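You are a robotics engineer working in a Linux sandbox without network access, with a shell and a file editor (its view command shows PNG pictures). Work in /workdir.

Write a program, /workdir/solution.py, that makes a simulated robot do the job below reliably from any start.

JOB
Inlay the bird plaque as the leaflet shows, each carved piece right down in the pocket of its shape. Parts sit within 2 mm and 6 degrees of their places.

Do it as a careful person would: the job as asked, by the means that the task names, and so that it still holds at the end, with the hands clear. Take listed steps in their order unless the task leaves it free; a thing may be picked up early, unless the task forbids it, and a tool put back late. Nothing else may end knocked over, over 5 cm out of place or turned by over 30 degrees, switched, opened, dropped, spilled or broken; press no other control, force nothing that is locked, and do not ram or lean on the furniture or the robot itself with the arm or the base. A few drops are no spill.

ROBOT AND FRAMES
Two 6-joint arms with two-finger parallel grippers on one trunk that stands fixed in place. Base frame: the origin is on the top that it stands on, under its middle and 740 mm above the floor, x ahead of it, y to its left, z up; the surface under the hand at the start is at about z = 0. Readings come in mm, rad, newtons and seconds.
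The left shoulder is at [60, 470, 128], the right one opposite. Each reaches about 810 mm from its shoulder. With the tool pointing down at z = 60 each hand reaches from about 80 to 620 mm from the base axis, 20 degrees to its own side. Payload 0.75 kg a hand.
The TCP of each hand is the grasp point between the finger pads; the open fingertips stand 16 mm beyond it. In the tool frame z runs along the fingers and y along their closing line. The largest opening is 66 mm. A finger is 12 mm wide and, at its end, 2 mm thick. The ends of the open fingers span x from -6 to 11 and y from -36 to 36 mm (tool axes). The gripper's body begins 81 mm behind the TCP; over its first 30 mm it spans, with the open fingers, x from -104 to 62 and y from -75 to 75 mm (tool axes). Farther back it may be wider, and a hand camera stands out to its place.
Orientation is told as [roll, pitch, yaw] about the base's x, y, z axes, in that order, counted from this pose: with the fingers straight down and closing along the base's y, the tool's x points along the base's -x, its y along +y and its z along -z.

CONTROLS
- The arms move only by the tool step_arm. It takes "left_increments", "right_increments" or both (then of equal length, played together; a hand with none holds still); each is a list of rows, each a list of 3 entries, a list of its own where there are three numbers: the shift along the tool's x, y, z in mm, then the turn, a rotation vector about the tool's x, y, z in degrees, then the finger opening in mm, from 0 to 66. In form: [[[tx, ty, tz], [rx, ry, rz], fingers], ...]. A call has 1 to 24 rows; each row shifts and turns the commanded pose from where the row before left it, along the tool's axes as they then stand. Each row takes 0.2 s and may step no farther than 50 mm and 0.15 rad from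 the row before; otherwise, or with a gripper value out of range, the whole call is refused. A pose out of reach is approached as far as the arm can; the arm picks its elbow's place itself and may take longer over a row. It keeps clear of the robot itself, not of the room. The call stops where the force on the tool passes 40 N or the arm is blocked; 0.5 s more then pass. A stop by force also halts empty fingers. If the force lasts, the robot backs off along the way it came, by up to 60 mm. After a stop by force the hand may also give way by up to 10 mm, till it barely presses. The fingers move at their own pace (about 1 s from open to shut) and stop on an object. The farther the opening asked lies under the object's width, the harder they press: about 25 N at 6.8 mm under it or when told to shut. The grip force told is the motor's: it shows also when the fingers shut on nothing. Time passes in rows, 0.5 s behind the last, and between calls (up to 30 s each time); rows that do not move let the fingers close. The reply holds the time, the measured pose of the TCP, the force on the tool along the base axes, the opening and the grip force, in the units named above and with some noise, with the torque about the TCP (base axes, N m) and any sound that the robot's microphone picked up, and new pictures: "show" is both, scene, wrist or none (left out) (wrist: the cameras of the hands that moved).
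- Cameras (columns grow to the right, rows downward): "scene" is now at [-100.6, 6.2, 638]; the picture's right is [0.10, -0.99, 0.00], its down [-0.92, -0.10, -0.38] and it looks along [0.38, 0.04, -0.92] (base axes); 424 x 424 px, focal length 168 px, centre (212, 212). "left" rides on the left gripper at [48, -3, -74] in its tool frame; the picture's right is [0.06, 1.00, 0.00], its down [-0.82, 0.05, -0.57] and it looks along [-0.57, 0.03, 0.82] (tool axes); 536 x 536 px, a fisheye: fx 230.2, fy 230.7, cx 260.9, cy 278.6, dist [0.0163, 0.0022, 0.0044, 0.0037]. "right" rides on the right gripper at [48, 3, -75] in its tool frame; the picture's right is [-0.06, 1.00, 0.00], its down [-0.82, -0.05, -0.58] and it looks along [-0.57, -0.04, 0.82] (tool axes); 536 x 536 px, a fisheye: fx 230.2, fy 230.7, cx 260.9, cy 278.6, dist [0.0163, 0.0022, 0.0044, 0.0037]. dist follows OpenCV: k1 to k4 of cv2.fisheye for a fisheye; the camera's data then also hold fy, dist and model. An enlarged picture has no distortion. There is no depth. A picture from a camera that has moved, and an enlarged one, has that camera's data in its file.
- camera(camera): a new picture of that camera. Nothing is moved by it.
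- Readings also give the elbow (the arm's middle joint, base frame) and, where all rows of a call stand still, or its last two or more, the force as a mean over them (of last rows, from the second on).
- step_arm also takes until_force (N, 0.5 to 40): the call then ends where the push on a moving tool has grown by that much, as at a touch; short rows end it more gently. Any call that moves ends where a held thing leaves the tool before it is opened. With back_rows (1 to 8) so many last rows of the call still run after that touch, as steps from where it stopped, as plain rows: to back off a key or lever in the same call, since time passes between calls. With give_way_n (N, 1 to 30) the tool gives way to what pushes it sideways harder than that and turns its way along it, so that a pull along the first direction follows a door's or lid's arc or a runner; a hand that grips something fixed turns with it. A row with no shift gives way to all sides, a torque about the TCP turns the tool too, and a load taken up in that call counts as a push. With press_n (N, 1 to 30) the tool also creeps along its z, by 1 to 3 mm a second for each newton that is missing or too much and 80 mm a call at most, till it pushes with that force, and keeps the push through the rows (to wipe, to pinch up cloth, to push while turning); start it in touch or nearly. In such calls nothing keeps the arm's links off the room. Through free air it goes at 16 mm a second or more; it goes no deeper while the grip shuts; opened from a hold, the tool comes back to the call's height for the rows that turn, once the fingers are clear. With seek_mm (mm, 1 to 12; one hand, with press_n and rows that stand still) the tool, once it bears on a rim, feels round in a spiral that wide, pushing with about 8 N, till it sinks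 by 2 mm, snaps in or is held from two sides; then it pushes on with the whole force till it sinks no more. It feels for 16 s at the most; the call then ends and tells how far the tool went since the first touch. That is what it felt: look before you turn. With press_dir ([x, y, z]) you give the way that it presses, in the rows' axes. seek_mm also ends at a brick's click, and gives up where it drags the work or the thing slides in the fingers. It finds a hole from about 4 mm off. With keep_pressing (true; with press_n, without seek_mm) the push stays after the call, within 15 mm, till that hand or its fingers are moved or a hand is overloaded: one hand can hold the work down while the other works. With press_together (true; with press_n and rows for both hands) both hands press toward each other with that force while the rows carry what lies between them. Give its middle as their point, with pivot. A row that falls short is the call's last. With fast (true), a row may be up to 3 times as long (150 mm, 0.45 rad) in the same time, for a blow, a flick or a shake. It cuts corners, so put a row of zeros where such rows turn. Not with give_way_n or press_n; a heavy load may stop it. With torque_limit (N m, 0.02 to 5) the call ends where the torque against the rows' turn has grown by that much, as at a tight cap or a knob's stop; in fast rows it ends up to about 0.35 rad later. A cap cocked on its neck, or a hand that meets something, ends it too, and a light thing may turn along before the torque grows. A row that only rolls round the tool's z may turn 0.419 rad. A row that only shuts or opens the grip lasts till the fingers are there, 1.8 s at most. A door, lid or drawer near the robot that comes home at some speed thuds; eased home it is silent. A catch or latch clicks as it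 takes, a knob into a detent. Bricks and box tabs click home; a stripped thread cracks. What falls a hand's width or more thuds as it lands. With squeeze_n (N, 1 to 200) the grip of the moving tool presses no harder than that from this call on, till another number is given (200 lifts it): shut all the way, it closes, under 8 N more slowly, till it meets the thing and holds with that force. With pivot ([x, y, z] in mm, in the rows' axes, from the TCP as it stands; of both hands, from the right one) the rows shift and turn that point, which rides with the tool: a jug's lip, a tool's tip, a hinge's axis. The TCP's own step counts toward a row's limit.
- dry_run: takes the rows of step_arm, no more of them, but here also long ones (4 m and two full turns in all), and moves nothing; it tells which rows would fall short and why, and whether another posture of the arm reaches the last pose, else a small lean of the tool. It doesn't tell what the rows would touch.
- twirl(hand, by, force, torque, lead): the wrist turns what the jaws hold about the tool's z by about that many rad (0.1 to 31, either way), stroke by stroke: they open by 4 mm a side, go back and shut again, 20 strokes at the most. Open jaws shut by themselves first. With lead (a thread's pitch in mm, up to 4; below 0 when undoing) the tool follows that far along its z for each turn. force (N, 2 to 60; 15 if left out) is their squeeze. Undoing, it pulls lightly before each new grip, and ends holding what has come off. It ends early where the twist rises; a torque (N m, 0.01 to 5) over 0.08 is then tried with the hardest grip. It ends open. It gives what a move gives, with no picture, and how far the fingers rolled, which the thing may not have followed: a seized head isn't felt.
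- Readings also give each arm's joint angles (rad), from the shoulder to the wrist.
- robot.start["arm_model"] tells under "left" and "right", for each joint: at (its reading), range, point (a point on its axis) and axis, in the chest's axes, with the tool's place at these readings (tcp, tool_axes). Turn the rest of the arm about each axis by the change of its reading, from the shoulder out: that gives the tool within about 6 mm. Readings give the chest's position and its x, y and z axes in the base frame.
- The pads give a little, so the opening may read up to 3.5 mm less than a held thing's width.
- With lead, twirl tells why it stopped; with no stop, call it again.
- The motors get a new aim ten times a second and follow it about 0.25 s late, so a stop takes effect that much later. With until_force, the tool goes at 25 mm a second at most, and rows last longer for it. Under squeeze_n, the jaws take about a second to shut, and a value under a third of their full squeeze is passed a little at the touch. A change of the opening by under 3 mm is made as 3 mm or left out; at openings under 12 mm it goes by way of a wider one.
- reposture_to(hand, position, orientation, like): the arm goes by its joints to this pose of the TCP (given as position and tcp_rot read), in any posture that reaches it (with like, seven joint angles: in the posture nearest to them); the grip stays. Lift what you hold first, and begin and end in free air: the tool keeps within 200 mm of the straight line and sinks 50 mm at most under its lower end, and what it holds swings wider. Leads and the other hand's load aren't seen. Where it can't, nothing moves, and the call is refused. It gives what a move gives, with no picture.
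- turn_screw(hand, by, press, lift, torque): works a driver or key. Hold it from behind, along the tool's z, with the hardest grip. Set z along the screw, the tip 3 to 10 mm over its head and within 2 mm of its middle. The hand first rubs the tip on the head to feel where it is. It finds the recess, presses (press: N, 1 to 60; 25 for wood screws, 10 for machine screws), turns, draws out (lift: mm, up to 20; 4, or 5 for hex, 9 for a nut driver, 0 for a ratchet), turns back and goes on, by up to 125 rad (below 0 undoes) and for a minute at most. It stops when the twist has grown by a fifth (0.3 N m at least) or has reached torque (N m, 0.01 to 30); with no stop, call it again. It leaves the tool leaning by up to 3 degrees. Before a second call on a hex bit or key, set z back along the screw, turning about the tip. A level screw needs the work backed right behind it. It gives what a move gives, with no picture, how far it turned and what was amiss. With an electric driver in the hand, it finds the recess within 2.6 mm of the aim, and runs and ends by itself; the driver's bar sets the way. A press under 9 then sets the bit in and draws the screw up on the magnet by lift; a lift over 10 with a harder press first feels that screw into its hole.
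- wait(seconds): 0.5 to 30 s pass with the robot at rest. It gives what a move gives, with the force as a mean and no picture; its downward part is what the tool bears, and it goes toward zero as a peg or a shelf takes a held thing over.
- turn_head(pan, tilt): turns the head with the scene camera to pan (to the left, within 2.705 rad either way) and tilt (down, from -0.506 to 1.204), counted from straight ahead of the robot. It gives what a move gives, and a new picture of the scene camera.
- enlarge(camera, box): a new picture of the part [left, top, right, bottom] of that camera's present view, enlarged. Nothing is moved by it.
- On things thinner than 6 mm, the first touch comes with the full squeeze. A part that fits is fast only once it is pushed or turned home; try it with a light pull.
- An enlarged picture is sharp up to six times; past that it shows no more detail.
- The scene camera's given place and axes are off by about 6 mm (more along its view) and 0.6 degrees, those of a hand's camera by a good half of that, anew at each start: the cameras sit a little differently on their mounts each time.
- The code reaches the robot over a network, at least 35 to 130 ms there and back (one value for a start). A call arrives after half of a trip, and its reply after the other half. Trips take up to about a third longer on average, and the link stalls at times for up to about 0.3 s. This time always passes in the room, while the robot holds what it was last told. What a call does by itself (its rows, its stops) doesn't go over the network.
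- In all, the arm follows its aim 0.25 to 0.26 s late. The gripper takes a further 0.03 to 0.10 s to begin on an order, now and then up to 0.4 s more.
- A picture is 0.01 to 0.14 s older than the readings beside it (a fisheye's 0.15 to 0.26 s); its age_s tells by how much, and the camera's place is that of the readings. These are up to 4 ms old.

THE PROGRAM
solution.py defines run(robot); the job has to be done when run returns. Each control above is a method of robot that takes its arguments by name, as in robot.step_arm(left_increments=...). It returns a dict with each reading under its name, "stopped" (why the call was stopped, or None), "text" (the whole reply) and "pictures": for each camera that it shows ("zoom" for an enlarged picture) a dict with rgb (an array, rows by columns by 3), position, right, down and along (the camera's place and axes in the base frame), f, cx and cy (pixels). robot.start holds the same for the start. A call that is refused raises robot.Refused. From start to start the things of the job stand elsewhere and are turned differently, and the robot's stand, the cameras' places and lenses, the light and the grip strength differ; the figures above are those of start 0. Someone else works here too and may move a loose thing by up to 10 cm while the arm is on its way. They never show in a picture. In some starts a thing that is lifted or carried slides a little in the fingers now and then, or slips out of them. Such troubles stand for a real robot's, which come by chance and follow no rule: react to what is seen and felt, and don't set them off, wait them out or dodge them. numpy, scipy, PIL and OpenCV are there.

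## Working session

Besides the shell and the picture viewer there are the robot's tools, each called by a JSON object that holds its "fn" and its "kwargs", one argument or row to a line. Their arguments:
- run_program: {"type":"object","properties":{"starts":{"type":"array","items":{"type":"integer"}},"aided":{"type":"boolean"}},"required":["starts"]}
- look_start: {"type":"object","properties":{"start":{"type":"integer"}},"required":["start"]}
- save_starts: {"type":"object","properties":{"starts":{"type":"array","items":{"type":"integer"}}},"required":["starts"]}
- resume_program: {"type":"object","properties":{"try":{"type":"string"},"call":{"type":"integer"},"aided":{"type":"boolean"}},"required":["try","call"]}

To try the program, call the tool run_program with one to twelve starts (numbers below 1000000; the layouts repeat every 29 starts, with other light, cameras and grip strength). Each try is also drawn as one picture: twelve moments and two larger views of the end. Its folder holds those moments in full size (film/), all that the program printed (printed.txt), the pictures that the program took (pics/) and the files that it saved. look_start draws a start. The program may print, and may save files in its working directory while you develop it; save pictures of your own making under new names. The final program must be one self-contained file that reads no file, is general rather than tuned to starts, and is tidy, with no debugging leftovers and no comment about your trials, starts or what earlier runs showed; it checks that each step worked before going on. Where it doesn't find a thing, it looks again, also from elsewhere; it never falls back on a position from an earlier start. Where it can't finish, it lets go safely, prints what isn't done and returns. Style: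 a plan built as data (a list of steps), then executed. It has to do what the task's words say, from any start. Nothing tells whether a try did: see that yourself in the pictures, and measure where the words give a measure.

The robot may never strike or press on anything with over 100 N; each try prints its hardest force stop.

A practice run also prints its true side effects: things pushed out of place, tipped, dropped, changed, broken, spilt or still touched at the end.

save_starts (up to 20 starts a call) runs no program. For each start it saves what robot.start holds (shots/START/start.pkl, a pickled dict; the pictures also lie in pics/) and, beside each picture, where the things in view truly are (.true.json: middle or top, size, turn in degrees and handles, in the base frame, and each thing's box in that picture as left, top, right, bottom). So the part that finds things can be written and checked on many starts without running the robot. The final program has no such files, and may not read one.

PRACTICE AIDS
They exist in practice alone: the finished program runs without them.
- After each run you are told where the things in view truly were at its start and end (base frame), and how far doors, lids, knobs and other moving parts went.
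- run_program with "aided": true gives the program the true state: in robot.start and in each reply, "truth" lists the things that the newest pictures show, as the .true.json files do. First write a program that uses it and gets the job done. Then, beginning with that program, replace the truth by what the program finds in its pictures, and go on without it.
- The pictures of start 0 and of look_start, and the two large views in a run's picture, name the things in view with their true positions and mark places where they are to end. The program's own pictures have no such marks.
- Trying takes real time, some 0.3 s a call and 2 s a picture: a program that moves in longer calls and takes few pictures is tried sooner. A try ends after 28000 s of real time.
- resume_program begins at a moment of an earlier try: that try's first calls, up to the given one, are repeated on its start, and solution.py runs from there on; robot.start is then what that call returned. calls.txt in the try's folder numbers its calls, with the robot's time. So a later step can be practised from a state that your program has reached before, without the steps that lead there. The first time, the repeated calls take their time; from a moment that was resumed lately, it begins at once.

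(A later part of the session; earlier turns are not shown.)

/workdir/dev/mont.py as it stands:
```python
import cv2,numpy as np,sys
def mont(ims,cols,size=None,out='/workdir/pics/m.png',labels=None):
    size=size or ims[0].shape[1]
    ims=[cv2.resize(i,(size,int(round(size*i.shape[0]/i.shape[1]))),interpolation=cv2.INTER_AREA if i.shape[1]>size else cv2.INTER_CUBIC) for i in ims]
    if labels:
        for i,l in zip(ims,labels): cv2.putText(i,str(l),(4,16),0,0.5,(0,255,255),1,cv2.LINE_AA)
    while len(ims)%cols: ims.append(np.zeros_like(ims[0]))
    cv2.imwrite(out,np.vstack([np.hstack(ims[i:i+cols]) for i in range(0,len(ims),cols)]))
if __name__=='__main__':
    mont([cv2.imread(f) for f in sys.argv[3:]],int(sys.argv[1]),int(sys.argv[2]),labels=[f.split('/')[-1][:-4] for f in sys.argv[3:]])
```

```bash
cd /workdir && cat src/g_skills.py
```

```text
# ----------------------------------------------------------------------------- what a hand does
# Even when corrected, a hand's readings are a little off, by an amount that changes only slowly with
# its posture. So a thing is taken to be where the hand's camera sees it from the pose that is read,
# and the hand is steered by its readings to that place.

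SCALES = (0.88, 0.94, 1.0, 1.06, 1.12)
HOVER = 42.0
# Where a hand looks at the plaque from to learn its offsets: back, toward its own side, yaw and lean.
VANTAGES = ((30, 150, -40, 0), (10, 50, -130, 0), (90, 0, 10, 0), (10, 0, -60, -25))
# Where to aim beside the pocket's apparent place, try by try, along and across the fingers' pads.
FEELERS = ((0, 0), (0, 0), (0.8, 0), (-0.8, 0), (0, 0.7), (0, -0.7), (1.5, 0), (-1.5, 0))


class Trouble(Exception):
    """A step did not work out."""


def require(condition, problem):
    if not condition:
        raise Trouble(problem)


@dataclass
class Held:
    """A piece between the fingers: its pose in the tool's frame, and where and how it was taken."""
    model: Piece
    frame: np.ndarray
    origin: np.ndarray
    planned: Grip

    @property
    def kind(self):
        return self.model.kind

    @property
    def grip(self):
        return Grip(inv(self.frame), self.planned.width, 0.0)


def holds(hand):
    return hand.held is not None and hand.width > hand.held.planned.width - 5


def keep_turn(model, frame, like):
    """A round piece's pose turned about its axis to agree with another one."""
    return frame @ pose(turn=(0, 0, yaw_of(inv(frame) @ like))) if model.round else frame


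def doming(view, frame):
    """How domed the upper face of a berry (camera frame) looks: unlike on its base, shade and sheen vary apart."""
    spots = np.mgrid[-7:7.5:0.5, -7:7.5:0.5].reshape(2, -1).T
    spots = spots[norm(spots, axis=1) < 7.3]
    colours = np.log(3 + view.sample(view.project(carry(frame, at_height(spots, PIECES["berry"].height)))))
    blur = np.exp(-0.5 * norm(spots[:, None] - spots, axis=2) ** 2)
    red, green, _ = (blur @ colours).T / blur.sum(1)
    return np.sqrt(abs(np.linalg.eigvalsh(np.cov(red, green))[0]))


def dark_lip(view, frame):
    """How dark a line runs round the lower end of a berry (camera frame), as it does under the carved top."""
    foot = PIECES["berry"].foot
    foot = foot[foot.facing(inv(frame)[:3, 3]) > 0.1].moved(frame)
    if len(foot) < 5:
        return 0.0
    offsets = np.linspace(-1.5, 1.5, 61)[:, None] * view.focal[0] / norm(frame[:3, 3])
    red = np.log(3 + view.sample(view.project(foot.points)[:, None] + offsets * view.normals(foot)[:, None])[..., 0])
    return np.median((np.minimum(red[:, :-20], red[:, 20:]) - red[:, 10:-10]).max(1))


def berry_rest(hand):
    """Which way up the held berry is."""
    berry, frame = hand.held.model, inv(hand.camera) @ hand.held.frame
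    view = hand.look(carry(hand.tool @ hand.held.frame, berry.middle), berry.radius + 9)
    print("  berry cues %.1f %.2f" % (1000 * doming(view, frame), dark_lip(view, frame))) #dbg
    return RESTS[berry.kind][int(doming(view, frame) - 0.025 * min(dark_lip(view, frame), 0.5) < 0.014)]


def search_piece(hand, expected, guess):
    """The piece that lies within some centimetres of the guess, at any yaw, on any face or leaning; or None.

    Where the picture leaves it open, its top is taken to face the way that was expected.
    """
    view = hand.look(carry(guess, expected.middle), expected.radius + 38)
    reaches = (3, 1.5, 0.8, 0.5)

    def merit(option):
        model, fit = option
        agrees = (view.pose @ fit.pose @ model.rest)[:3, 2] @ (guess @ expected.rest)[:3, 2] > 0.7
        return fit.support + 0.06 * agrees + 0.02 * (model is expected) - 0.05 * model.leaning

    options = []
    for on_side in (False, True):
        for model in (model for model in RESTS[expected.kind] if model.on_side == on_side):
            top = guess[:3, 3] + (0, 0, model.height)
            overhead = Overhead(view, top, model.radius + 50, 0.8, hand.covers)
            starts = distinct(overhead.match(model, top, 34, yaws_of(model, 7.5), SCALES), 3)
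            options += [(model, best_fit(view, model, [start], reaches, (5, 0.06), hand.covers))
                        for start in starts + [guess] * (model is expected)]
        if any(fit.support > CONVINCING for _, fit in options):
            break
    else:
        options = [(model, improve(view, model, fit, (7, *reaches), (5, 0.2), hand.covers))
                   for model, fit in sorted(options, key=merit)[-4:] + options[:2]]
    model, fit = max(options, key=merit)
    note("search " + model.kind, view, model, fit, hand.covers, hand) #dbg
    if fit.support < 0.68:
        return None
    own = view.pose @ fit.pose @ model.rest
    model, frame = nearest_rest(model.kind, own)
    if model.on_side and expected.on_side and not expected.leaning and tilt_of(own @ inv(expected.rest)) < 30 * DEG:
        model, frame = expected, own @ inv(expected.rest)
    if model.round and expected.round:
        model = expected
    print("  rests", RESTS[model.kind].index(expected), "->", RESTS[model.kind].index(model), [round(max([float(f.support) for m, f in options if m is r] + [0]), 2) for r in RESTS[model.kind]], "tilt", round(tilt_of(frame) / DEG)) #dbg
    return Loose(model, frame)


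def refit_piece(hand, model, guess, hidden, tilt=0.06):
    """Looks closely at a piece that is within some millimetres and degrees of the guess.

    Gives its pose and the share of its edges that the picture bears out.
    """
    view = hand.look(carry(guess, model.middle), model.radius + 9)
    trust = (3, 3, 3, tilt, tilt, 0.15)
    fit = fit_edges(view, model, inv(view.pose) @ guess, (2.5, 1.2, 0.7, 0.5), trust, hidden)
    fit = improve(view, model, fit, (4, 2.5, 1.2, 0.7, 0.5), trust, hidden)
    note("refit " + model.kind, view, model, fit, hidden, hand) #dbg
    return keep_turn(model, view.pose @ fit.pose, guess), fit.support


def check_held(hand):
    """Measures anew how the piece sits between the fingers."""
    held = hand.held
    require(holds(hand), f"the {held.kind} is not between the fingers")
    frame, support = refit_piece(hand, held.model, hand.tool @ held.frame, hand.covers, 0.15)
    require(support > 0.5, f"the {held.kind} does not show between the fingers")
    print("  held", held.kind, round(support, 2), "moved", show(inv(held.frame) @ inv(hand.tool) @ frame), "width", hand.width, round(held.planned.width, 1)) #dbg
    held.frame = inv(hand.tool) @ frame


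def sight_plaque(hand, plaque, guess, rough=False):
    """Where the plaque appears to this hand. A rough guess may be off by centimetres."""
    view, trust = hand.look(), (10, 0.08)

    def hidden(points):
        covered = hand.covers(points)
        if hand.held:
            into = inv(hand.held.frame) @ hand.camera
            covered |= hand.held.model.hides(carry(into, points), into[:3, 3], 1.5)
        return covered

    fit = fit_edges(view, plaque, inv(view.pose) @ guess, (3, 1.5, 1), trust, hidden)
    if rough or fit.support < 0.7:
        top = carry(guess, plaque.middle)
        yaws = yaw_of(guess) + np.arange(-12, 13, 1.5) * DEG
        matches = Overhead(view, top, 200, 2, hidden).match(plaque, top, 45, yaws, SCALES)
        starts = [view.pose @ fit.pose] + [frame for _, frame in matches[:7]]
        fit = best_fit(view, plaque, starts, (6, 3, 1.5, 1), trust, hidden, CONVINCING)
        fit = improve(view, plaque, fit, (5, 3, 1.5, 1), trust, hidden)
    note("plaque", view, plaque, fit, hidden, hand) #dbg
    require(fit.support > 0.6 and fit.count > 50, "the plaque is not where it was")
    return view.pose @ fit.pose


def calibrate(hand, table):
    """Learns how the camera sits on the hand, then the arm's offsets from several looks at the plaque."""
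    require(any(hand.shift(height) and hand.calibrate_camera() for height in (0, -60, -60)),
            "the fingertips do not show")
    sign, sightings = SIDES[hand.side], []
    for back, aside, yaw, lean in VANTAGES:
        tool = (flat_pose(*(table.frame[:2, 3] + (-back, sign * aside)), 110, sign * yaw * DEG)
                @ TOOL_DOWN @ pose(turn=(0, lean * DEG, 0)))
        require(hand.travel(tool, 110, WIDEST), "the hand was stopped")
        seen = sight_plaque(hand, table.plaque, table.frame, rough=True)
        sightings.append((hand.reading, inv(hand.tool) @ seen))
        hand.calibrate_arm(sightings, table.frame)


def pick(hand, table, piece, grip, frame):
    """Takes a loose piece with this grip; frame is the piece's pose that the grip refers to.

    Where the piece proves to lie otherwise than thought, it notes that and takes nothing.
    """
    model, askew = piece.model, tilt_of(piece.frame) - tilt_of(frame)
    steepest = tilt_of(frame) if askew > DEG else np.pi
    grip.failures += 1
    require(hand.travel(raised(frame @ grip.tool, HOVER), TRAVEL_HEIGHT, WIDEST), "the hand was stopped on its way")
    found = search_piece(hand, model, piece.frame)
    if found is None or table.is_hollow(found.frame) or table.is_inlaid(found):
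        table.mistaken.append(piece)
        raise Trouble(f"the {piece.kind} is not where it was")
    seen = keep_turn(found.model, table.rested(found.frame, hand.eye, found.model, piece), frame)
    lying = levelled(seen, found.model, steepest)
    print("  seen", piece.kind, show(inv(frame) @ seen)) #dbg
    if found.model is not model or norm(turn_of(inv(frame) @ lying)) > 15 * DEG:
        piece.model, piece.frame, piece.merit = found.model, levelled(seen, found.model), 1.0
        grip.failures -= 1
        return
    stopped = f"the hand was stopped at the {piece.kind}"
    require(hand.settle(lying @ raised(grip.tool, 19), 2.0, opening=grip.width + PICK_GAP + 12 * askew), stopped)
    seen, support = refit_piece(hand, model, seen, hand.covers)
    seen = table.rested(seen, hand.eye, model, piece)
    require(support > 0.55 and norm(turn_of(inv(lying) @ levelled(seen, model, steepest))) < 20 * DEG,
            f"the {piece.kind} is not where it was")
    lying = levelled(seen, model, steepest)
    above, goal = lying @ raised(grip.tool, 12), lying @ grip.tool
    print("  over grip", show(inv(raised(goal, 19)) @ hand.tool)) #dbg
    if not (hand.settle(above, 2.0, 3) and hand.settle(goal, 1.2) and apart(hand.tool, goal) < 5):
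        table.blocked.append(goal)
        raise Trouble(stopped)
    print("  at grip", show(inv(goal) @ hand.tool)) #dbg
    hand.play([hand.aim] * 2, 0)
    table.loose = [other for other in table.loose if other is not piece]
    off = inv(hand.tool) @ seen @ grip.tool
    between_pads = pose(off[:3, 3] * (1, 0, 1), turn_of(off) * (0, 1, 0)) @ inv(grip.tool)
    hand.held = Held(model, between_pads, lying, grip)
    require(hand.shift(24), f"the {piece.kind} could not be lifted")
    check_held(hand)
    if model.round:
        hand.held.model = berry_rest(hand)
    grip.failures -= 1


def let_go(hand):
    """Opens the fingers a little, draws them up clear of the piece and opens them wide."""
    hand.play([hand.aim] * 2, hand.width + RELEASE_GAP)
    hand.held = None
    clear = raised(hand.tool, 20)
    hand.nudge(raised(hand.tool, 8))
    hand.settle(clear, 3.0, 3)
    hand.play([hand.aim], WIDEST)


def set_down(hand, table, frame):
    """Stands the held piece at this pose. The arm is soft enough to be aimed a little too low."""
    model = hand.held.model
    goal = frame @ inv(hand.held.frame)
    stopped = f"the hand was stopped with the {model.kind}"
    require(hand.travel(raised(goal, 35), TRAVEL_HEIGHT) and hand.settle(raised(goal, 11), 2.0, 4), stopped)
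    for height in (8, 5, 2, -1, -4):
        require(hand.nudge(raised(goal, max(height, hand.tool[2, 3] - goal[2, 3] - 3))), stopped)
    print("  set down", show(inv(goal) @ hand.tool)) #dbg
    let_go(hand)
    table.loose.append(Loose(model, frame))


def tumble(hand, table, frame):
    """Touches the held piece down on its edge, at this leaning pose, and lays it over.

    The lower finger is drawn out from under it while the upper one wipes it on its way.
    """
    model = hand.held.model
    goal = frame @ inv(hand.held.frame)
    away = -unit(goal[:3, 2] * (1, 1, 0))
    spot = carry(frame, model.middle) + 8 * away
    stopped = f"the hand was stopped with the {model.kind}"
    require(hand.travel(raised(goal, 35), TRAVEL_HEIGHT) and hand.settle(raised(goal, 8), 2.0, 4), stopped)
    require(hand.nudge(raised(goal, 4)) and hand.settle(goal, 1.5, 2), stopped)
    print("  touch", show(inv(goal) @ hand.tool), (hand.tool - goal)[:3, 3].round(1)) #dbg
    hand.play([hand.aim] * 2, hand.width + 5.5)
    hand.held = None
    for distance, height in ((7, 0), (14, 0), (24, 3), (40, 8)):
        hand.nudge(pose(distance * away + (0, 0, height)) @ goal)
    hand.shift(40)
    fall = pose(turn=(np.pi / 2 - ROLL) * np.cross((0, 0, 1), away))
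    model, fallen = nearest_rest(model.kind, fall @ frame @ model.rest)
    table.loose.append(Loose(model, flat_pose(*spot[:2], table.ground(spot), yaw_of(fallen))))


def insert(hand, table, frame):
    """Lowers the held piece into the pocket at this pose. Gives where the plaque then appears."""
    held = hand.held
    place = inv(table.frame) @ frame
    stopped = f"the hand was stopped with the {held.kind}"
    goal = frame @ inv(held.frame)
    require(hand.travel(raised(goal, max(HOVER, TRAVEL_HEIGHT - 10 - goal[2, 3])), TRAVEL_HEIGHT), stopped)
    check_held(hand)
    seen = sight_plaque(hand, table.plaque, table.frame)
    print("  plaque seen", show(inv(table.frame @ place) @ seen @ place)) #dbg
    require(hand.settle(seen @ place @ raised(inv(held.frame), 26), 2.0, 2), stopped)
    seen = sight_plaque(hand, table.plaque, seen)
    for feeler in FEELERS:
        require(hand.settle(seen @ place @ raised(inv(held.frame), 12), 1.5, 3), stopped)
        check_held(hand)
        aside = pose((held.frame[:3, :3].T @ (*feeler, 0)) * (1, 1, 0))
        seen, height = lower(hand, table.plaque, seen, place @ aside)
        if height < POCKET_DEPTH - 2.5:
            return seen
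        require(height < POCKET_DEPTH + 4, f"something is in the {held.kind}'s way")
    held.planned.failures += 1
    raise Trouble(f"the {held.kind} does not go into its pocket")


def lower(hand, plaque, seen, place):
    """One try at the pocket, in short steps, each made only when the piece is in line.

    Gives where the plaque appears, and how high the piece has remained over the pocket's floor.
    """
    model = hand.held.model
    foot = at_height(model.outline, 0)
    lowest, idle = np.inf, 0
    for step in range(24):
        require(holds(hand), f"the {model.kind} is not between the fingers")
        if step % 3 == 0:
            seen = sight_plaque(hand, plaque, seen)
        off = inv(seen @ place) @ hand.tool @ hand.held.frame
        height = off[2, 3]
        astray = norm((carry(off, foot) - foot)[:, :2], axis=1).max()
        print("  lower", step, show(off), "astray %.2f" % astray, idle) #dbg
        if height < lowest - 0.4:
            lowest, idle = height, 0
        if height < 0.7 or idle > 3:
            break
        if height < POCKET_DEPTH - 3:
            aim = flat_pose(*off[:2, 3], max(height - 2, -0.7), yaw_of(off))
        elif astray < 0.6 + 0.03 * step or height < POCKET_DEPTH - 1.5:
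            aim = pose((0, 0, height - 2))
        else:
            aim = pose((0, 0, max(POCKET_DEPTH + 1, height - 3)))
        idle += height - aim[2, 3] > 1.3
        require(hand.nudge(seen @ place @ aim @ inv(hand.held.frame)), f"the hand was stopped with the {model.kind}")
    return seen, height


def check_seated(hand, plaque, pocket, seen):
    """Looks at the piece in a doubtful pocket, and lifts the doubt if it is right down."""
    model, place = PIECES[kind_of(pocket)], plaque.place_of(pocket)
    seen = sight_plaque(hand, plaque, seen)
    cover = plaque.cover(pocket, inv(hand.tool @ hand.camera) @ seen)
    found, support = refit_piece(hand, model, seen @ place, lambda points: cover(points) | hand.covers(points))
    frame = inv(seen) @ found
    off = inv(place) @ frame
    print("RESULT", pocket, show(off), round(support, 2), "t", hand.reply["clock"]) #dbg
    resting = slid(frame, carry(inv(seen), hand.eye), model, place[2, 3])
    if support > 0.68 and abs(off[2, 3]) < 2.3 and tilt_of(off) < 4 * DEG and apart(resting, place, model.radius) < 2.2:
        plaque.filled[pocket] = resting
        plaque.doubtful.discard(pocket)
```

```bash
cd /workdir && cat src/h_job.py; cut -c1-160 src/b_shapes.py | grep -v '^\s*[\[(]*-\?[0-9]' | head -220
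```

```text
# ----------------------------------------------------------------------------- the job

# Where each hand looks from, in turn, for what the scene camera has missed.
LOOKOUTS = {"left": ((280, 300), (250, 60), (180, 200)), "right": ((280, -280), (250, -40), (180, -180))}


class Job:
    """The two hands, what is known of the table, and the steps of the plan.

    Each step makes one try and tells whether it is done; it raises Trouble where
    things are not as they were seen.
    """

    def __init__(self, robot):
        self.hands = {side: Hand(robot, side) for side in SIDES}
        self.table = Table(robot)
        self.plaque = self.table.plaque
        self.relays = Counter()
        self.surveyed = False

    def prepare(self, side):
        """Learns how far off this hand's readings are."""
        hand = self.hands[side]
        self.find_plaque()
        self.clear_hands(but=hand)
        hand.park()
        calibrate(hand, self.table)
        return True

    def find_plaque(self):
        if self.table.frame is None:
            self.look_from_elsewhere(None)
        require(self.table.frame is not None, "the plaque is not to be seen")

    def look_over(self, recheck=False):
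        self.clear_hands()
        self.table.survey(recheck)
        self.surveyed = True
        return self.table.frame is not None

    def inlay(self, pocket):
        """Brings a piece into this pocket, or as near to that as one grip can."""
        if pocket in self.plaque.inlaid:
            return True
        kind = kind_of(pocket)
        require(pocket != "wing" or "body" in self.plaque.inlaid, "the body is not inlaid")
        self.find_plaque()
        if not self.candidates(kind) and pocket not in self.plaque.filled:
            self.look_from_elsewhere(kind)
        goal = self.table.frame @ self.plaque.place_of(pocket)
        piece = self.inspect(pocket, goal) if pocket in self.plaque.filled else self.select(pocket, goal)
        if pocket not in self.plaque.inlaid:
            self.plaque.empty(pocket)
            self.deliver(self.fetch(piece, pocket, goal), pocket, goal)
        return pocket in self.plaque.inlaid

    def clear_hand(self, hand):
        """Puts down what the hand still holds, and parks it. Tells whether it is out of the way."""
        if hand.held and hand.width > 8:
            self.put_back(hand)
        hand.held = None
        return hand.parked or hand.park()

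    def clear_hands(self, but=None):
        for hand in self.hands.values():
            require(hand is but or self.clear_hand(hand), f"the {hand.side} hand cannot get out of the way")

    def put_back(self, hand):
        """Stands the held piece where it came from, or on the table if that was on the plaque."""
        held = hand.held
        try:
            aside = self.table.on_plaque(held.origin) and choose_relay(self.table, hand.side, held, held.origin)
            set_down(hand, self.table, aside[0] if aside else held.origin)
        except Trouble:
            let_go(hand)

    def candidates(self, kind):
        return [piece for piece in self.table.loose if piece.kind == kind]

    def look_from_elsewhere(self, kind):
        """Searches with the hands' cameras for the plaque, or for a piece of this kind."""
        table = self.table
        for side, places in LOOKOUTS.items():
            hand = self.hands[side]
            self.clear_hands(but=hand)
            for x, y in places:
                require(hand.travel(flat_pose(x, y, 190, 0) @ TOOL_DOWN, 190, WIDEST), "the hand was stopped")
                view, tile = hand.look(), (x + 20, y)
                if table.frame is None:
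                    table.find_plaque(view, tile, LEANING, hand.covers)
                if table.frame is not None:
                    table.find_pieces([(view, tile)], LEANING, hand.covers)
                    if kind is None or self.candidates(kind):
                        return

    def detour(self, pocket):
        """What it costs to stand a piece down on its way; this rises each time that it is done."""
        return 8 * 3 ** self.relays[pocket]

    def select(self, pocket, goal):
        """The loose piece to take next: one in the pocket's way, or else the handiest of its kind."""
        kind = kind_of(pocket)
        for piece in self.table.loose:
            gap = -depth_inside(footprint(goal, PIECES[kind]), footprint(piece.frame, piece.model)).max()
            if gap < 4 and self.table.on_plaque(piece.frame):
                return piece
        pieces = self.candidates(kind)
        require(pieces, f"no {kind} is to be seen")
        surest = max(piece.merit for piece in pieces)
        return min((piece for piece in pieces if piece.merit > min(0.3, 0.6 * surest)),
                   key=lambda piece: choose_grip(self.table, piece, goal, self.detour(pocket))[0]
                   - 5 * self.table.on_plaque(piece.frame))

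    def choose(self, piece, pocket, goal):
        """A hand for this piece, with the other out of its way, the grip and the pose to take it at."""
        cost, side, grip, frame = choose_grip(self.table, piece, goal, self.detour(pocket))
        if cost > 150 + self.detour(pocket):
            if piece.merit < 1:
                self.table.mistaken.append(piece)
            raise Trouble(f"the {piece.kind} is out of reach")
        print(" grip", side, round(cost, 1), round((np.pi - tilt_of(grip.tool)) / DEG), "width", round(grip.width), "at", frame[:3, 3].round(), piece.kind, RESTS[piece.kind].index(piece.model)) #dbg
        self.clear_hands(but=self.hands[side])
        return self.hands[side], grip, frame

    def inspect(self, pocket, goal):
        """Takes a fresh look at a doubtful pocket. Gives the piece that should be there."""
        piece = Loose(PIECES[kind_of(pocket)], goal)
        hand, grip, frame = self.choose(piece, pocket, goal)
        require(hand.travel(raised(frame @ grip.tool, HOVER), TRAVEL_HEIGHT, WIDEST), "the hand was stopped")
        seen = sight_plaque(hand, self.plaque, self.table.frame)
        near = seen @ inv(self.table.frame) @ frame @ raised(grip.tool, 28)
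        require(hand.settle(near, 3.0, 3), "the hand was stopped")
        check_seated(hand, self.plaque, pocket, seen)
        return piece

    def fetch(self, piece, pocket, goal):
        """Takes the piece. Gives the hand that has it."""
        for _ in range(4):
            hand, grip, frame = self.choose(piece, pocket, goal)
            pick(hand, self.table, piece, grip, frame)
            if hand.held:
                return hand
        raise Trouble(f"it is not clear how the {piece.kind} lies")

    def deliver(self, hand, pocket, goal):
        """Puts the held piece into the pocket; or tips it over, or stands it where it can be gripped better."""
        held = hand.held
        cost, frame = best_entry(self.table, hand.side, held.model, goal, held.grip, spare=0.4)
        tipping = None if held.model.upright else choose_tumble(self.table, hand.side, held)
        if tipping is not None:
            print(" tumble", tipping[:3, 3].round()) #dbg
            held.planned.failures += not held.model.on_side
            tumble(hand, self.table, tipping)
        elif held.model is PIECES[kind_of(pocket)] and cost < self.detour(pocket) + 4:
            seen = insert(hand, self.table, frame)
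            let_go(hand)
            self.plaque.filled[pocket] = self.plaque.place_of(pocket)
            self.plaque.doubtful.add(pocket)
            check_seated(hand, self.plaque, pocket, seen)
        else:
            self.relays[pocket] += 1
            aside = choose_relay(self.table, hand.side, held, goal)
            require(aside, f"there is no place to stand the {held.kind}")
            print(" relay", aside[0][:3, 3].round()) #dbg
            set_down(hand, self.table, aside[0])


# Each step: what to do, to which pocket, and how often to try. The pockets are taken in the leaflet's
# order; then the plaque is looked over, and whatever is not in order is done again.
PLAN = ([(Job.prepare, (side,), 2) for side in SIDES]
        + [(Job.inlay, (pocket,), 24) for pocket in POCKETS]
        + [(Job.look_over, (True,), 2)]
        + [(Job.inlay, (pocket,), 12) for pocket in POCKETS])


def run(robot):
    job = Job(robot)
    for action, arguments, tries in PLAN:
        print("=====", *arguments) #dbg
        for _ in range(tries):
            if sum(hand.knocks for hand in job.hands.values()) > 5:
                break
            try:
                if not job.surveyed:
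                    job.look_over()
                if action(job, *arguments):
                    break
            except (Trouble, robot.Refused) as trouble:
                print(f"Looking again: {trouble}.")
                job.surveyed = False
    for hand in job.hands.values():
        with contextlib.suppress(robot.Refused):
            job.clear_hand(hand)
    missing = [pocket for pocket in POCKETS if pocket not in job.plaque.inlaid]
    print("Not done: " + ", ".join(missing) if missing else "Done: every piece is inlaid.")
# ----------------------------------------------------------------------------- the kit's shapes

CLEARANCE = 0.46
POCKET_DEPTH = 5.55

POCKET_OUTLINES = {
    "body": [(-29.92, 32.54), (-23.21, 24.58), (-24.97, 4.55), (-22.72, -8.25), (-15.51, -24.92),
    "wing": [(-2.64, 27.37), (-6.95, 27.33), (-14.63, 21.52), (-15.70, 9.49), (-13.17, -1.27), (-2.56, -24.38),
    "tail": [(-13.80, 15.89), (-6.54, -12.72), (5.11, -14.61), (16.30, -14.56), (1.88, 15.96)],
    "branch": [(-28.64, 11.65), (-31.90, 3.53), (-29.61, -3.23), (6.85, -9.42), (32.29, -8.59), (35.83, 0.28),
    "long leaf": [(29.23, -0.25), (15.27, 7.71), (-0.08, 11.26), (-16.26, 7.50), (-27.34, -0.39),
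    "short leaf": [(20.07, 0.73), (8.85, 10.41), (-3.35, 12.71), (-13.64, 7.97), (-19.08, 0.73),
    "berry": [(9.61 * np.cos(k * np.pi / 8), 9.61 * np.sin(k * np.pi / 8)) for k in range(16)],
}
# Each piece's carved top: how far it lies within the pocket's outline, and the height at which its
# edge shows on the far side and on the near side.
TOPS = {"body": (0.51, 19.56, 19.81), "wing": (0.48, 16.87, 17.01), "tail": (0.33, 17.90, 18.21),
        "branch": (0.40, 17.35, 16.45), "long leaf": (0.37, 17.01, 17.28), "short leaf": (0.29, 16.84, 16.92),
        "berry": (0.38, 16.79, 17.11)}
# Hues against the table's wood, as logarithms of red over green and of blue over green.
RED = (0.58, 0.13)
TINTS = {"body": (-0.075, 0.13), "wing": RED, "tail": RED, "berry": RED, "branch": (0.235, -0.09),
         "long leaf": (-0.39, -0.27), "short leaf": (0.03, -0.54)}
# Weights of red, green and blue that rise from walnut to pale wood, even in shade, and from black to any colour.
PALER, BRIGHTER = np.array([-2.6, 5.0, -1.2]), np.array([0, 1.7, 0])
PLAQUE_HALF, PLAQUE_HEIGHT = 105.0, 24.0
TRAY_FLOOR = 6.3
LEAFLET_FOOT = 500.0

# name: (kind of piece, x, y, yaw in degrees), from the plaque's middle, the bird's head toward +y
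POCKETS = {
    "body": ("body", -7.53, 13.47, 0.0),
    "wing": ("wing", 0.37, 4.77, 0.0),
    "tail": ("tail", 22.78, -48.04, 0.0),
    "branch": ("branch", -36.39, -39.39, 0.0),
    "left long leaf": ("long leaf", -67.19, 17.79, 102.94),
    "upper long leaf": ("long leaf", 62.34, 61.27, 52.90),
    "lower long leaf": ("long leaf", 69.23, -42.20, -52.17),
    "upper short leaf": ("short leaf", -66.10, 72.52, 126.59),
    "right short leaf": ("short leaf", 68.55, 7.86, 11.61),
    "lower short leaf": ("short leaf", -66.57, -74.13, -143.31),
    "upper berry": ("berry", 19.97, 77.91, 0.0),
    "lower berry": ("berry", -12.01, -77.99, 0.0),
}


def kind_of(pocket):
    return POCKETS[pocket][0]


def seat(pocket):
    """The pose of the seated piece in the plaque's frame; the wing's pocket is in the body."""
    _, x, y, yaw = POCKETS[pocket]
    z = PLAQUE_HEIGHT - POCKET_DEPTH
    if pocket == "wing":
        z += TOPS["body"][1] - POCKET_DEPTH
    return flat_pose(x, y, z, yaw * DEG)


def pocket_outline(pocket):
    return carry(seat(pocket), at_height(np.array(POCKET_OUTLINES[kind_of(pocket)]), 0))[:, :2]


@dataclass
class Edges:
    """Points on a model's edges, with the edges' directions.

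    rise weighs red, green and blue so that their sum rises toward the left of the direction;
    it is zero where any change of colour will do.
    """
    points: np.ndarray
    directions: np.ndarray
    rise: np.ndarray

    @staticmethod
    def around(polygon, z, spacing, rise=(0, 0, 0)):
        points, sides = along_sides(polygon, spacing)
        directions = unit(np.roll(polygon, -1, 0) - polygon)[sides]
        return Edges(at_height(points, z), at_height(directions, 0), np.tile(rise, (len(points), 1)))

    @staticmethod
    def line(start, end, count, rise=(0, 0, 0)):
        points = np.linspace(start, end, count + 2)[1:-1]
        return Edges(points, np.tile(unit(end - start), (count, 1)), np.tile(rise, (count, 1)))

    @staticmethod
    def join(parts):
        return Edges(*(np.concatenate(column) for column in
                       zip(*((e.points, e.directions, e.rise) for e in parts))))

    def __getitem__(self, keep):
        return Edges(self.points[keep], self.directions[keep], self.rise[keep])

    def __len__(self):
        return len(self.points)

    def moved(self, matrix):
        return Edges(carry(matrix, self.points), self.directions @ matrix[:3, :3].T, self.rise)

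    def inward(self, distance):
        """The points of an outline's edges, moved this far into it."""
        return self.points + distance * np.cross((0, 0, 1), self.directions)

    def facing(self, eye):
        """Above zero where the eye is on the outer side of an outline's edge."""
        sight = unit(eye - self.points)
        return sight[:, 0] * self.directions[:, 1] - sight[:, 1] * self.directions[:, 0]


def sight_at(points, eye, z):
    """Where the lines from the eye through the points cross the height z."""
    return points + (eye - points) * ((z - points[:, 2]) / (eye[2] - points[:, 2]))[:, None]


class Piece:
    """A carved piece: an upright prism whose frame lies in the middle of its underside."""

    upright, on_side, leaning = True, False, False
    rest = np.eye(4)

    def __init__(self, kind):
        self.kind, self.round = kind, kind == "berry"
        margin, self.height, near_height = TOPS[kind]
        self.outline = inset(np.array(POCKET_OUTLINES[kind]), CLEARANCE)
        self.radius = norm(self.outline, axis=1).max()
        self.middle = np.array([0, 0, self.height / 2])
        self.corners = at_height(self.outline, 0)
        self.hull = np.vstack([self.corners, at_height(self.outline, self.height)])
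        spacing = 1.5 if kind == "body" else 1.0
        top = inset(np.array(POCKET_OUTLINES[kind]), margin)
        self.far, self.near = Edges.around(top, self.height, spacing), Edges.around(top, near_height, spacing)
        self.foot = Edges.around(self.outline, 0, spacing)
        self.marks = self.foot[:0]
        if kind == "body":
            wing = pocket_outline("wing") - seat("body")[:2, 3]
            self.marks = Edges.around(wing, self.height, spacing)

    def top(self, eye, least=0.07):
        """The top's edges, but for those that run close beside the foot's."""
        return Edges.join([self.far[self.far.facing(eye) < 0.015], self.near[self.near.facing(eye) > least]])

    def edges(self, eye):
        """The edges that show from the eye, which is given in the piece's frame."""
        above = eye[2] > self.height / 2
        parts, rim = ([self.top(eye), self.marks], self.foot) if above else ([self.foot], self.near)
        walls = [rim[rim.facing(eye) > 0.012]]
        facing = -(inward_normals(self.outline) * unit(eye - self.corners)[:, :2]).sum(1)
        for corner, this, last in zip(self.corners, facing, np.roll(facing, 1)):
            if this * last < 0 and max(this, last) > 0.05:
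                walls.append(Edges.line(corner, corner + (0, 0, self.height), 10))
        walls = Edges.join(walls)
        if 0 < eye[2] < self.height + 1:
            return Edges.join([walls, parts[0][parts[0].facing(eye) > 0.012]])
        clear = depth_inside(self.outline, sight_at(walls.points, eye, self.height * above)) < -0.15
        return Edges.join(parts + [walls[clear]])

    def hides(self, points, eye, margin=1.0):
        """Which points lie behind or within the piece as seen from the eye (all in its frame)."""
        hidden = np.zeros(len(points), bool)
        near = norm(np.cross(points - self.middle, unit(eye - points)), axis=1) < self.radius + 12 + margin
        for z in np.linspace(0, self.height, 5):
            test = near & (points[:, 2] < z + 1)
            hidden[test] |= depth_inside(self.outline, sight_at(points[test], eye, z)) > -margin
        return hidden


class Toppled:
    """A piece that lies upside down, or with its top toward +y: on its side, or leaning on something.

    Its frame is level and lies on the ground under the piece; rest is the piece's own frame in it.
    """

    upright = False

    def __init__(self, piece, turn):
        self.piece, self.kind = piece, piece.kind
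        self.on_side, self.leaning = turn[2, 2] > -0.5, turn[2, 2] > 0.1
        self.round = piece.round and not self.on_side
        self.rest = pose((*-carry(turn, piece.middle)[:2], -carry(turn, piece.hull)[:, 2].min())) @ turn
        self.hull, self.middle = carry(self.rest, piece.hull), carry(self.rest, piece.middle)
        self.outline = convex(self.hull) if self.on_side else carry(self.rest, piece.corners)[::-1, :2]
        self.height, self.radius = self.hull[:, 2].max(), piece.radius

    def edges(self, eye):
        return self.piece.edges(carry(inv(self.rest), eye)).moved(self.rest)


def rests_of(piece):
    """The ways in which a piece can lie: upright, upside down, and on or toward each side that it balances on."""
    corners = convex(piece.outline)
    yaws = []
    for start, end in zip(corners, np.roll(corners, -1, 0)):
        along = unit(end - start)
        if start @ along < 0 < end @ along and norm(start - start @ along * along) < 30:
            yaws.append(np.pi - np.arctan2(along[1], along[0]))
    turns = [(180, 0)] + ([(-90, 0)] if piece.round else list(itertools.product((-90, -60, -30), yaws)))
    return [piece] + [Toppled(piece, pose(turn=(roll * DEG, 0, 0)) @ pose(turn=(0, 0, yaw))) for roll, yaw in turns]


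PIECES = {kind: Piece(kind) for kind in POCKET_OUTLINES}
RESTS = {kind: rests_of(piece) for kind, piece in PIECES.items()}


class Plaque:
    """The dark plaque with its pale pocket floors; its frame lies in the middle of its underside.

    filled gives the pose of the piece in each pocket that has one; doubtful names those
    of them whose piece has yet to be seen right down.
    """

    outline = PLAQUE_HALF * np.array([(-1, -1), (1, -1), (1, 1), (-1, 1)], float)
    middle = np.array([0, 0, PLAQUE_HEIGHT])
    height = PLAQUE_HEIGHT
    radius = 150.0

    def __init__(self):
        self.filled, self.doubtful = {}, set()
        self.far = Edges.around(self.outline, PLAQUE_HEIGHT, 2.5, -PALER)
        self.near = Edges.around(self.outline, PLAQUE_HEIGHT, 2.5, BRIGHTER)
        self.outlines = {name: pocket_outline(name) for name in POCKETS if name != "wing"}
```

```bash
cd /workdir && cat dev/ev.sh dev/lg.sh dev/show.py; ls runs/029_start7 | head; dev/ev.sh 029_start7 1500 2000 | cut -c1-220 | head -120
```

```text
#!/bin/bash
# ev.sh RUN from to : the main events
awk -v a=$2 -v b=$3 '{n=substr($1,2)+0} n>=a&&n<=b' runs/$1/log.txt | grep "grip [lr]\|rests\|TRUTH\|tumble\|relay\|Looking\|=====\|DROP \|fell short\|STOP\|RESULT\|^#[0-9]* survey" | sed 's/^\(#[0-9]*\) survey .*array([^)]*)\], /\1 survey /; s/\[[0-9., ]*\] tilt/tilt/' | cut -c1-${4:-150}
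lg () 
{ 
    awk -v a=$2 -v b=$3 '{n=substr($1,2)+0} n>=a&&n<=b' runs/$1/log.txt | grep -v "cand\|fit survey\|fit plaque" | cut -c1-${4:-130}
}
"""show.py cols size RUN n n ... RUN n ... : pictures with the recorded fits drawn (np = plain)"""
import sys,pickle,glob,cv2,numpy as np,functools
sys.path.insert(0,'/workdir/dev')
from mont import mont
@functools.cache
def load(run):
    C,N=pickle.load(open(f'/workdir/runs/{run}/log.pkl','rb'))
    P=[p for n,k,o in C for p in o.get('pictures',{}).values()]
    fs=sorted((f for f in glob.glob(f'/workdir/runs/{run}/pics/*.png') if '/000_' not in f),key=lambda f:int(f.split('/')[-1].split('_')[0]))
    return C,N,{int(p['tag'].split('_')[0]):(p,f) for p,f in zip(P,fs)}
def pic(run,n):
    p,f=load(run)[2][n]; return dict(p,rgb=cv2.imread(f)[...,::-1].copy())
def picture(run,n,up=2,plain=False):
    im=pic(run,n)['rgb'][...,::-1]; g=min(2.2,150/max(30,np.percentile(im,70)))
    im=cv2.resize(np.clip(im*g,0,255).astype(np.uint8),None,fx=up,fy=up,interpolation=cv2.INTER_CUBIC); lab=f'{run[4:]} {n}'
    for k,N in enumerate([N for N in load(run)[1] if N['tag'] and int(N['tag'].split('_')[0])==n]):
        lab+=' %s %.2f'%(N['what'],N['support'])
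        if not plain:
          for u,v in (N['px']+.5)*up-.5:
            if abs(u)<5000 and abs(v)<5000: cv2.circle(im,(int(u*16),int(v*16)),18,[(255,255,0),(255,0,255),(0,255,0)][k%3],-1,cv2.LINE_AA,4)
    return im,lab
if __name__=='__main__':
    cols,size=int(sys.argv[1]),int(sys.argv[2]); ims=[];labs=[]
    for a in sys.argv[3:]:
        if 'start' in a: run=a; continue
        im,l=picture(run,int(a.rstrip('p')),plain=a.endswith('p')); ims.append(im); labs.append(l)
    mont(ims,cols,size,labels=labs)
calls.txt
film
film.png
log.pkl
log.txt
pics
printed.txt
solution.py
#1502 survey (array([367.,  37.]), -93) [array([355., 308.]), array([ 356., -260.])] [('berry', 0, [263.0, 219.0, 6.0], 0.49), ('berry', 0, [226.0, 32
#1502 survey (array([367.,  37.]), -93) [array([355., 308.]), array([ 356., -260.])] [('berry', 0, [263.0, 219.0, 6.0], 0.49), ('berry', 0, [226.0, 32
#1502  grip left 1.6 20 width 18 at [263. 219.   6.] berry 0
#1504   rests 0 -> 0 tilt 0
#1504   TRUTH [(5, 0, [258.0, 218.0, 15.0])] 
#1544 RESULT upper berry [-0.20 0.08 0.94 | 0.4 -0.0 0.0] 0.83 t 2128.3
#1544 ===== lower berry
#1544  grip left 0.5 10 width 18 at [226. 327.   6.] berry 0
#1546   rests 0 -> 0 tilt 1
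#1546   TRUTH [(5, 0, [221.0, 325.0, 15.0])] 
#1558 DROP berry
#1558 Looking again: DROPPED berry.
#1563 survey (array([367.,  37.]), -93) [array([352., 308.]), array([ 356., -260.])] [('berry', 0, [302.0, 60.0, 24.0], 0.33)] Counter({'short leaf': 
#1563 survey (array([367.,  37.]), -93) [array([352., 308.]), array([ 356., -260.])] [('berry', 0, [302.0, 60.0, 24.0], 0.33), ('short leaf', 5, [409.
#1563  grip left -0.3 0 width 18 at [302.  60.  24.] berry 0
#1565   rests 0 -> 0 tilt 1
#1565   TRUTH [(4, 0, [298.0, 59.0, 33.0])] 
#1604 RESULT lower berry [0.44 0.09 0.09 | 0.2 -0.0 -0.0] 0.89 t 2197.4
#1604 ===== True
#1610 survey (array([367.,  37.]), -93) [array([352., 308.]), array([ 356., -260.])] [] Counter({'short leaf': 1})
#1610 survey (array([367.,  37.]), -93) [array([352., 308.]), array([ 356., -260.])] [('short leaf', 5, [409.0, 159.0, 0.0], 0.58)] Counter()
#1610 ===== body
#1610 ===== wing
#1610 ===== tail
#1610 ===== branch
#1610  grip left -1.1 0 width 15 at [330.  75.  18.] branch 0
#1616 RESULT branch [0.59 0.17 0.40 | 0.2 -0.1 0.1] 0.94 t 2217.4
#1616 ===== left long leaf
#1616 ===== upper long leaf
#1616 ===== lower long leaf
#1616 ===== upper short leaf
#1616 ===== right short leaf
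#1616 ===== lower short leaf
#1616  grip left 14.6 0 width 34 at [409. 159.   0.] short leaf 5
#1619   rests 5 -> 2 tilt 1
#1619   TRUTH [(4, 90, [405.0, 158.0, 12.0])] 
#1619  grip left 17.4 10 width 36 at [409. 159.   0.] short leaf 2
#1621   rests 2 -> 2 tilt 1
#1621   TRUTH [(4, 90, [405.0, 158.0, 12.0])] 
#1633 Looking again: the short leaf is not between the fingers.
#1651 survey (array([367.,  37.]), -93) [array([352., 308.]), array([ 356., -260.])] [] Counter({'short leaf': 1})
#1651 survey (array([367.,  37.]), -93) [array([352., 308.]), array([ 356., -260.])] [('short leaf', 2, [411.0, 160.0, 0.0], 0.6)] Counter()
#1651  grip left 17.7 20 width 36 at [411. 160.   0.] short leaf 2
#1653   rests 2 -> 5 tilt 0
#1653   TRUTH [(4, 90, [408.0, 159.0, 12.0])] 
#1653  grip left 14.2 0 width 34 at [414. 160.  -0.] short leaf 5
#1655   rests 5 -> 2 tilt 1
#1655   TRUTH [(6, 90, [408.0, 159.0, 12.0])] 
#1655  grip left 17.8 20 width 36 at [411. 160.   0.] short leaf 2
#1657   rests 2 -> 5 tilt 0
#1657   TRUTH [(3, 90, [408.0, 159.0, 12.0])] 
#1657  grip left 14.2 0 width 34 at [414. 160.   0.] short leaf 5
#1659   rests 5 -> 2 tilt 1
#1659   TRUTH [(6, 90, [408.0, 159.0, 12.0])] 
#1659 Looking again: it is not clear how the short leaf lies.
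#1664 survey (array([367.,  37.]), -93) [array([352., 308.]), array([ 356., -260.])] [] Counter({'short leaf': 1})
#1664 survey (array([367.,  37.]), -93) [array([352., 308.]), array([ 356., -260.])] [('short leaf', 3, [413.0, 160.0, 0.0], 0.6)] Counter()
#1664  grip left 16.8 10 width 35 at [413. 160.   0.] short leaf 3
#1666   rests 3 -> 2 tilt 1
#1666   TRUTH [(5, 90, [408.0, 159.0, 12.0])] 
#1666  grip left 17.9 20 width 36 at [411. 160.   0.] short leaf 2
#1668   rests 2 -> 2 tilt 2
#1668   TRUTH [(3, 90, [408.0, 159.0, 12.0])] 
#1679 Looking again: the hand was stopped at the short leaf.
#1684 survey (array([367.,  37.]), -93) [array([352., 308.]), array([ 356., -260.])] [] Counter({'short leaf': 1})
#1684 survey (array([367.,  37.]), -93) [array([352., 308.]), array([ 356., -260.])] [('short leaf', 3, [413.0, 160.0, 0.0], 0.6)] Counter()
#1684  grip left 23.3 0 width 17 at [413. 160.   0.] short leaf 3
#1687   rests 3 -> 5 tilt 2
#1687   TRUTH [(5, 90, [408.0, 159.0, 12.0])] 
#1687  grip left 27.5 10 width 17 at [411. 159.   0.] short leaf 5
#1690   rests 5 -> 3 tilt 4
#1690   TRUTH [(3, 90, [408.0, 159.0, 12.0])] 
#1690  grip left 24.2 0 width 17 at [412. 160.   0.] short leaf 3
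#1693   rests 3 -> 3 tilt 3
#1693   TRUTH [(4, 90, [408.0, 159.0, 12.0])] 
#1704 The left hand fell short: stopped in row 3 (left hand): the force on the tool passed its limit at 44 N (the readings are from after the stop); t
#1704 Looking again: the hand was stopped at the short leaf.
#1710 survey (array([367.,  36.]), -93) [array([352., 308.]), array([ 356., -260.])] [] Counter({'short leaf': 1})
#1710 survey (array([367.,  36.]), -93) [array([352., 308.]), array([ 356., -260.])] [('short leaf', 3, [413.0, 160.0, 0.0], 0.59)] Counter()
#1710  grip left 41.8 10 width 35 at [413. 160.   0.] short leaf 3
#1712   rests 3 -> 2 tilt 1
#1712   TRUTH [(5, 90, [408.0, 159.0, 12.0])] 
#1712  grip left 43.0 20 width 36 at [411. 160.   0.] short leaf 2
#1715   rests 2 -> 2 tilt 2
#1715   TRUTH [(3, 90, [408.0, 159.0, 12.0])] 
#1727 Looking again: the short leaf is not between the fingers.
#1745 survey (array([368.,  36.]), -93) [array([352., 308.]), array([ 356., -260.])] [] Counter({'short leaf': 1})
#1745 survey (array([368.,  36.]), -93) [array([352., 308.]), array([ 356., -260.])] [('short leaf', 2, [414.0, 161.0, 0.0], 0.57)] Counter()
#1745  grip left 45.0 20 width 36 at [414. 161.   0.] short leaf 2
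#1747   rests 2 -> 2 tilt 1
#1747   TRUTH [(4, 90, [411.0, 160.0, 12.0])] 
#1758 Looking again: the short leaf is not between the fingers.
#1776 survey (array([368.,  36.]), -93) [array([352., 308.]), array([ 356., -260.])] [] Counter({'short leaf': 1})
#1776 survey (array([368.,  36.]), -93) [array([352., 308.]), array([ 356., -260.])] [('short leaf', 2, [417.0, 161.0, 0.0], 0.56)] Counter()
#1776  grip left 46.3 20 width 36 at [417. 161.   0.] short leaf 2
#1778   rests 2 -> 2 tilt 2
#1778   TRUTH [(3, 90, [414.0, 160.0, 12.0])] 
#1786 Looking again: the short leaf is not between the fingers.
#1803 survey (array([368.,  36.]), -93) [array([352., 311.]), array([ 356., -260.])] [] Counter({'short leaf': 1})
#1803 survey (array([368.,  36.]), -93) [array([352., 311.]), array([ 356., -260.])] [('short leaf', 3, [429.0, 160.0, 0.0], 0.29)] Counter()
#1803  grip left 19.1 20 width 35 at [429. 160.   0.] short leaf 3
#1805   rests 3 -> 3 tilt 2
#1805   TRUTH [(5, 90, [425.0, 158.0, 12.0])] 
#1816 Looking again: the short leaf is not between the fingers.
#1834 survey (array([368.,  36.]), -93) [array([352., 311.]), array([ 356., -260.])] [] Counter({'short leaf': 1})
#1834 survey (array([368.,  36.]), -93) [array([352., 311.]), array([ 356., -260.])] [('short leaf', 2, [433.0, 160.0, 0.0], 0.29)] Counter()
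#1834  grip left 19.8 0 width 36 at [433. 160.   0.] short leaf 2
#1836   rests 2 -> 2 tilt 1
#1836   TRUTH [(3, 90, [430.0, 159.0, 12.0])] 
#1843 Looking again: the short leaf is not between the fingers.
#1861 survey (array([368.,  36.]), -93) [array([352., 311.]), array([ 356., -260.])] [] Counter({'short leaf': 1})
#1861 survey (array([368.,  36.]), -93) [array([352., 311.]), array([ 356., -260.])] [('short leaf', 2, [436.0, 160.0, 0.0], 0.29)] Counter()
#1861  grip left 20.2 10 width 36 at [436. 160.   0.] short leaf 2
#1863   rests 2 -> 2 tilt 2
#1863   TRUTH [(4, 90, [432.0, 159.0, 12.0])] 
#1870 Looking again: the short leaf is not between the fingers.
#1889 survey (array([368.,  36.]), -93) [array([352., 311.]), array([ 356., -260.])] [] Counter({'short leaf': 1})
#1889 survey (array([368.,  36.]), -93) [array([352., 311.]), array([ 356., -260.])] [('short leaf', 2, [440.0, 161.0, 0.0], 0.3)] Counter()
#1889  grip left 20.9 30 width 36 at [440. 161.   0.] short leaf 2
#1891   rests 2 -> 2 tilt 1
```

```bash
cd /workdir && cat dev/dbg.py dev/x_drop.py
```

```text
import os, pickle, time
NOTES = []
if "peek" not in globals():
    def peek(hand): pass
def show(T):
    return "[%.2f %.2f %.2f | %.1f %.1f %.1f]" % (*T[:3, 3], *turn_of(T) / DEG)
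def note(what, view, model, fit, hidden=None, hand=None):
    P = model.edges(inv(fit.pose)[:3, 3]).moved(fit.pose).points
    if hidden: P = P[~hidden(P)]
    NOTES.append(dict(what=what, tag=view.tag, px=view.project(P).astype(np.float32), support=fit.support, count=fit.count, pose=fit.pose, cam=view.pose,
                      filled=dict(getattr(model, "filled", {})),
                      hand=hand and dict(side=hand.side, camera=hand.camera, width=hand.width, held=hand.held and (hand.held.kind, hand.held.frame))))
    print("  fit", what, view.tag, "%.2f" % fit.support, fit.count)
class Recorder:
    def __init__(self, robot):
        self._r = robot; self.start = robot.start; self.Refused = robot.Refused; self.calls = []
        for k, p in self.start["pictures"].items(): p["tag"] = "000_" + k
    def __getattr__(self, name):
        def call(**kw):
            o = getattr(self._r, name)(**kw)
            for k, p in o.get("pictures", {}).items(): p["tag"] = "%03d_%s" % (len(self.calls) + 1, k)
            self.calls.append((name, kw, {k: ({n: {a: b for a, b in p.items() if a != "rgb"} for n, p in v.items()} if k == "pictures" else v) for k, v in o.items()}))
            return o
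        return call
_view_init = View.__init__
def _init(self, picture):
    _view_init(self, picture); self.tag = picture.get("tag")
View.__init__ = _init
_run = run
def run(robot):
    import builtins, traceback
    log = open("log.txt", "w"); real = builtins.print; rec = Recorder(robot)
    def say(*a, **k):
        real("#%d" % len(rec.calls), *a, file=log, flush=True)
        if str(a[0]).startswith(("Not done", "Done", "The ")) or str(a[0]).startswith(("STOP", "Looking")) and "SEED" not in globals(): real("#%d" % len(rec.calls), *a)
    globals()["print"] = say
    try:
        _run(rec)
    except Exception:
        traceback.print_exc(file=log); raise
    finally:
        pickle.dump((rec.calls, NOTES), open("log.pkl", "wb")); log.close()
# practice harness: opens the fingers over the pocket for some pieces, to exercise the recovery
_insert = insert; DROPPED = []; RNG = []
NAMES = {"body": "bird body", "wing": "bird wing", "tail": "bird tail"}
def insert(hand, table, frame):
    if not RNG: RNG.append(np.random.default_rng(int(abs(hand.robot.start["left_position"][0]) * 1000) + SEED))
    rng, key = RNG[0], tuple((inv(table.frame) @ frame)[:3, 3].round(-1))
    if key not in DROPPED:
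        DROPPED.append(key)
        if rng.random() < SHARE:
            goal = frame @ inv(hand.held.frame)
            hand.travel(pose((*rng.normal(0, 5, 2), 0)) @ raised(goal, max(HOVER, TRAVEL_HEIGHT - 10 - goal[2, 3])), TRAVEL_HEIGHT)
            kind = hand.held.kind
            hand.play([hand.aim] * 2, hand.width + 6); hand.held = None
            print("DROP", kind)
            raise Trouble("DROPPED " + kind)
    return _insert(hand, table, frame)
_search = search_piece
def search_piece(hand, expected, guess):
    found = _search(hand, expected, guess)
    things = hand.robot.calls[-1][2].get("truth", [])
    mine = sorted(((round(norm(np.array(x["centre"][:2]) - guess[:2, 3])), x["tilt"], x["centre"]) for x in things if x["name"] == NAMES.get(expected.kind, expected.kind)))
    print("  TRUTH", mine[:1], "" if found else "NONE"); NOTES[-1]["truth"] = mine[:1]
    return found
SEED, SHARE = 5, 0.5
```

```bash
cd /workdir && . dev/lg.sh; lg 029_start7 1616 1634 160; python3 dev/show.py 3 500 029_start7 1619 1621p 1621 1668 1693 1715 
```

```text
#1616   fit refit branch 1616_zoom 0.94 143
#1616 RESULT branch [0.59 0.17 0.40 | 0.2 -0.1 0.1] 0.94 t 2217.4
#1616 ===== left long leaf
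#1616 ===== upper long leaf
#1616 ===== lower long leaf
#1616 ===== upper short leaf
#1616 ===== right short leaf
#1616 ===== lower short leaf
#1616  grip left 14.6 0 width 34 at [409. 159.   0.] short leaf 5
#1619   fit search short leaf 1619_zoom 0.86 115
#1619   rests 5 -> 2 [0.35, 0.34, 0.86, 0.71, 0.7, 0.72, 0.41, 0.36, 0.39, 0.47, 0.38, 0.41, 0.44, 0.34] tilt 1
#1619   TRUTH [(4, 90, [405.0, 158.0, 12.0])] 
#1619   seen short leaf [-0.27 -0.26 0.00 | 0.5 -1.9 179.9]
#1619  grip left 17.4 10 width 36 at [409. 159.   0.] short leaf 2
#1621   fit search short leaf 1621_zoom 0.89 122
#1621   rests 2 -> 2 [0.42, 0, 0.89, 0, 0.74, 0.75, 0, 0, 0, 0, 0, 0, 0, 0] tilt 1
#1621   TRUTH [(4, 90, [405.0, 158.0, 12.0])] 
#1621   seen short leaf [0.14 0.08 0.00 | -0.7 0.0 -0.0]
#1623   fit refit short leaf 1623_zoom 0.67 98
#1623   over grip [-0.44 -0.38 -0.07 | -0.3 -0.2 -0.1]
#1631   at grip [-2.17 1.43 1.97 | -0.3 -0.4 0.1]
#1633 Looking again: the short leaf is not between the fingers.
```

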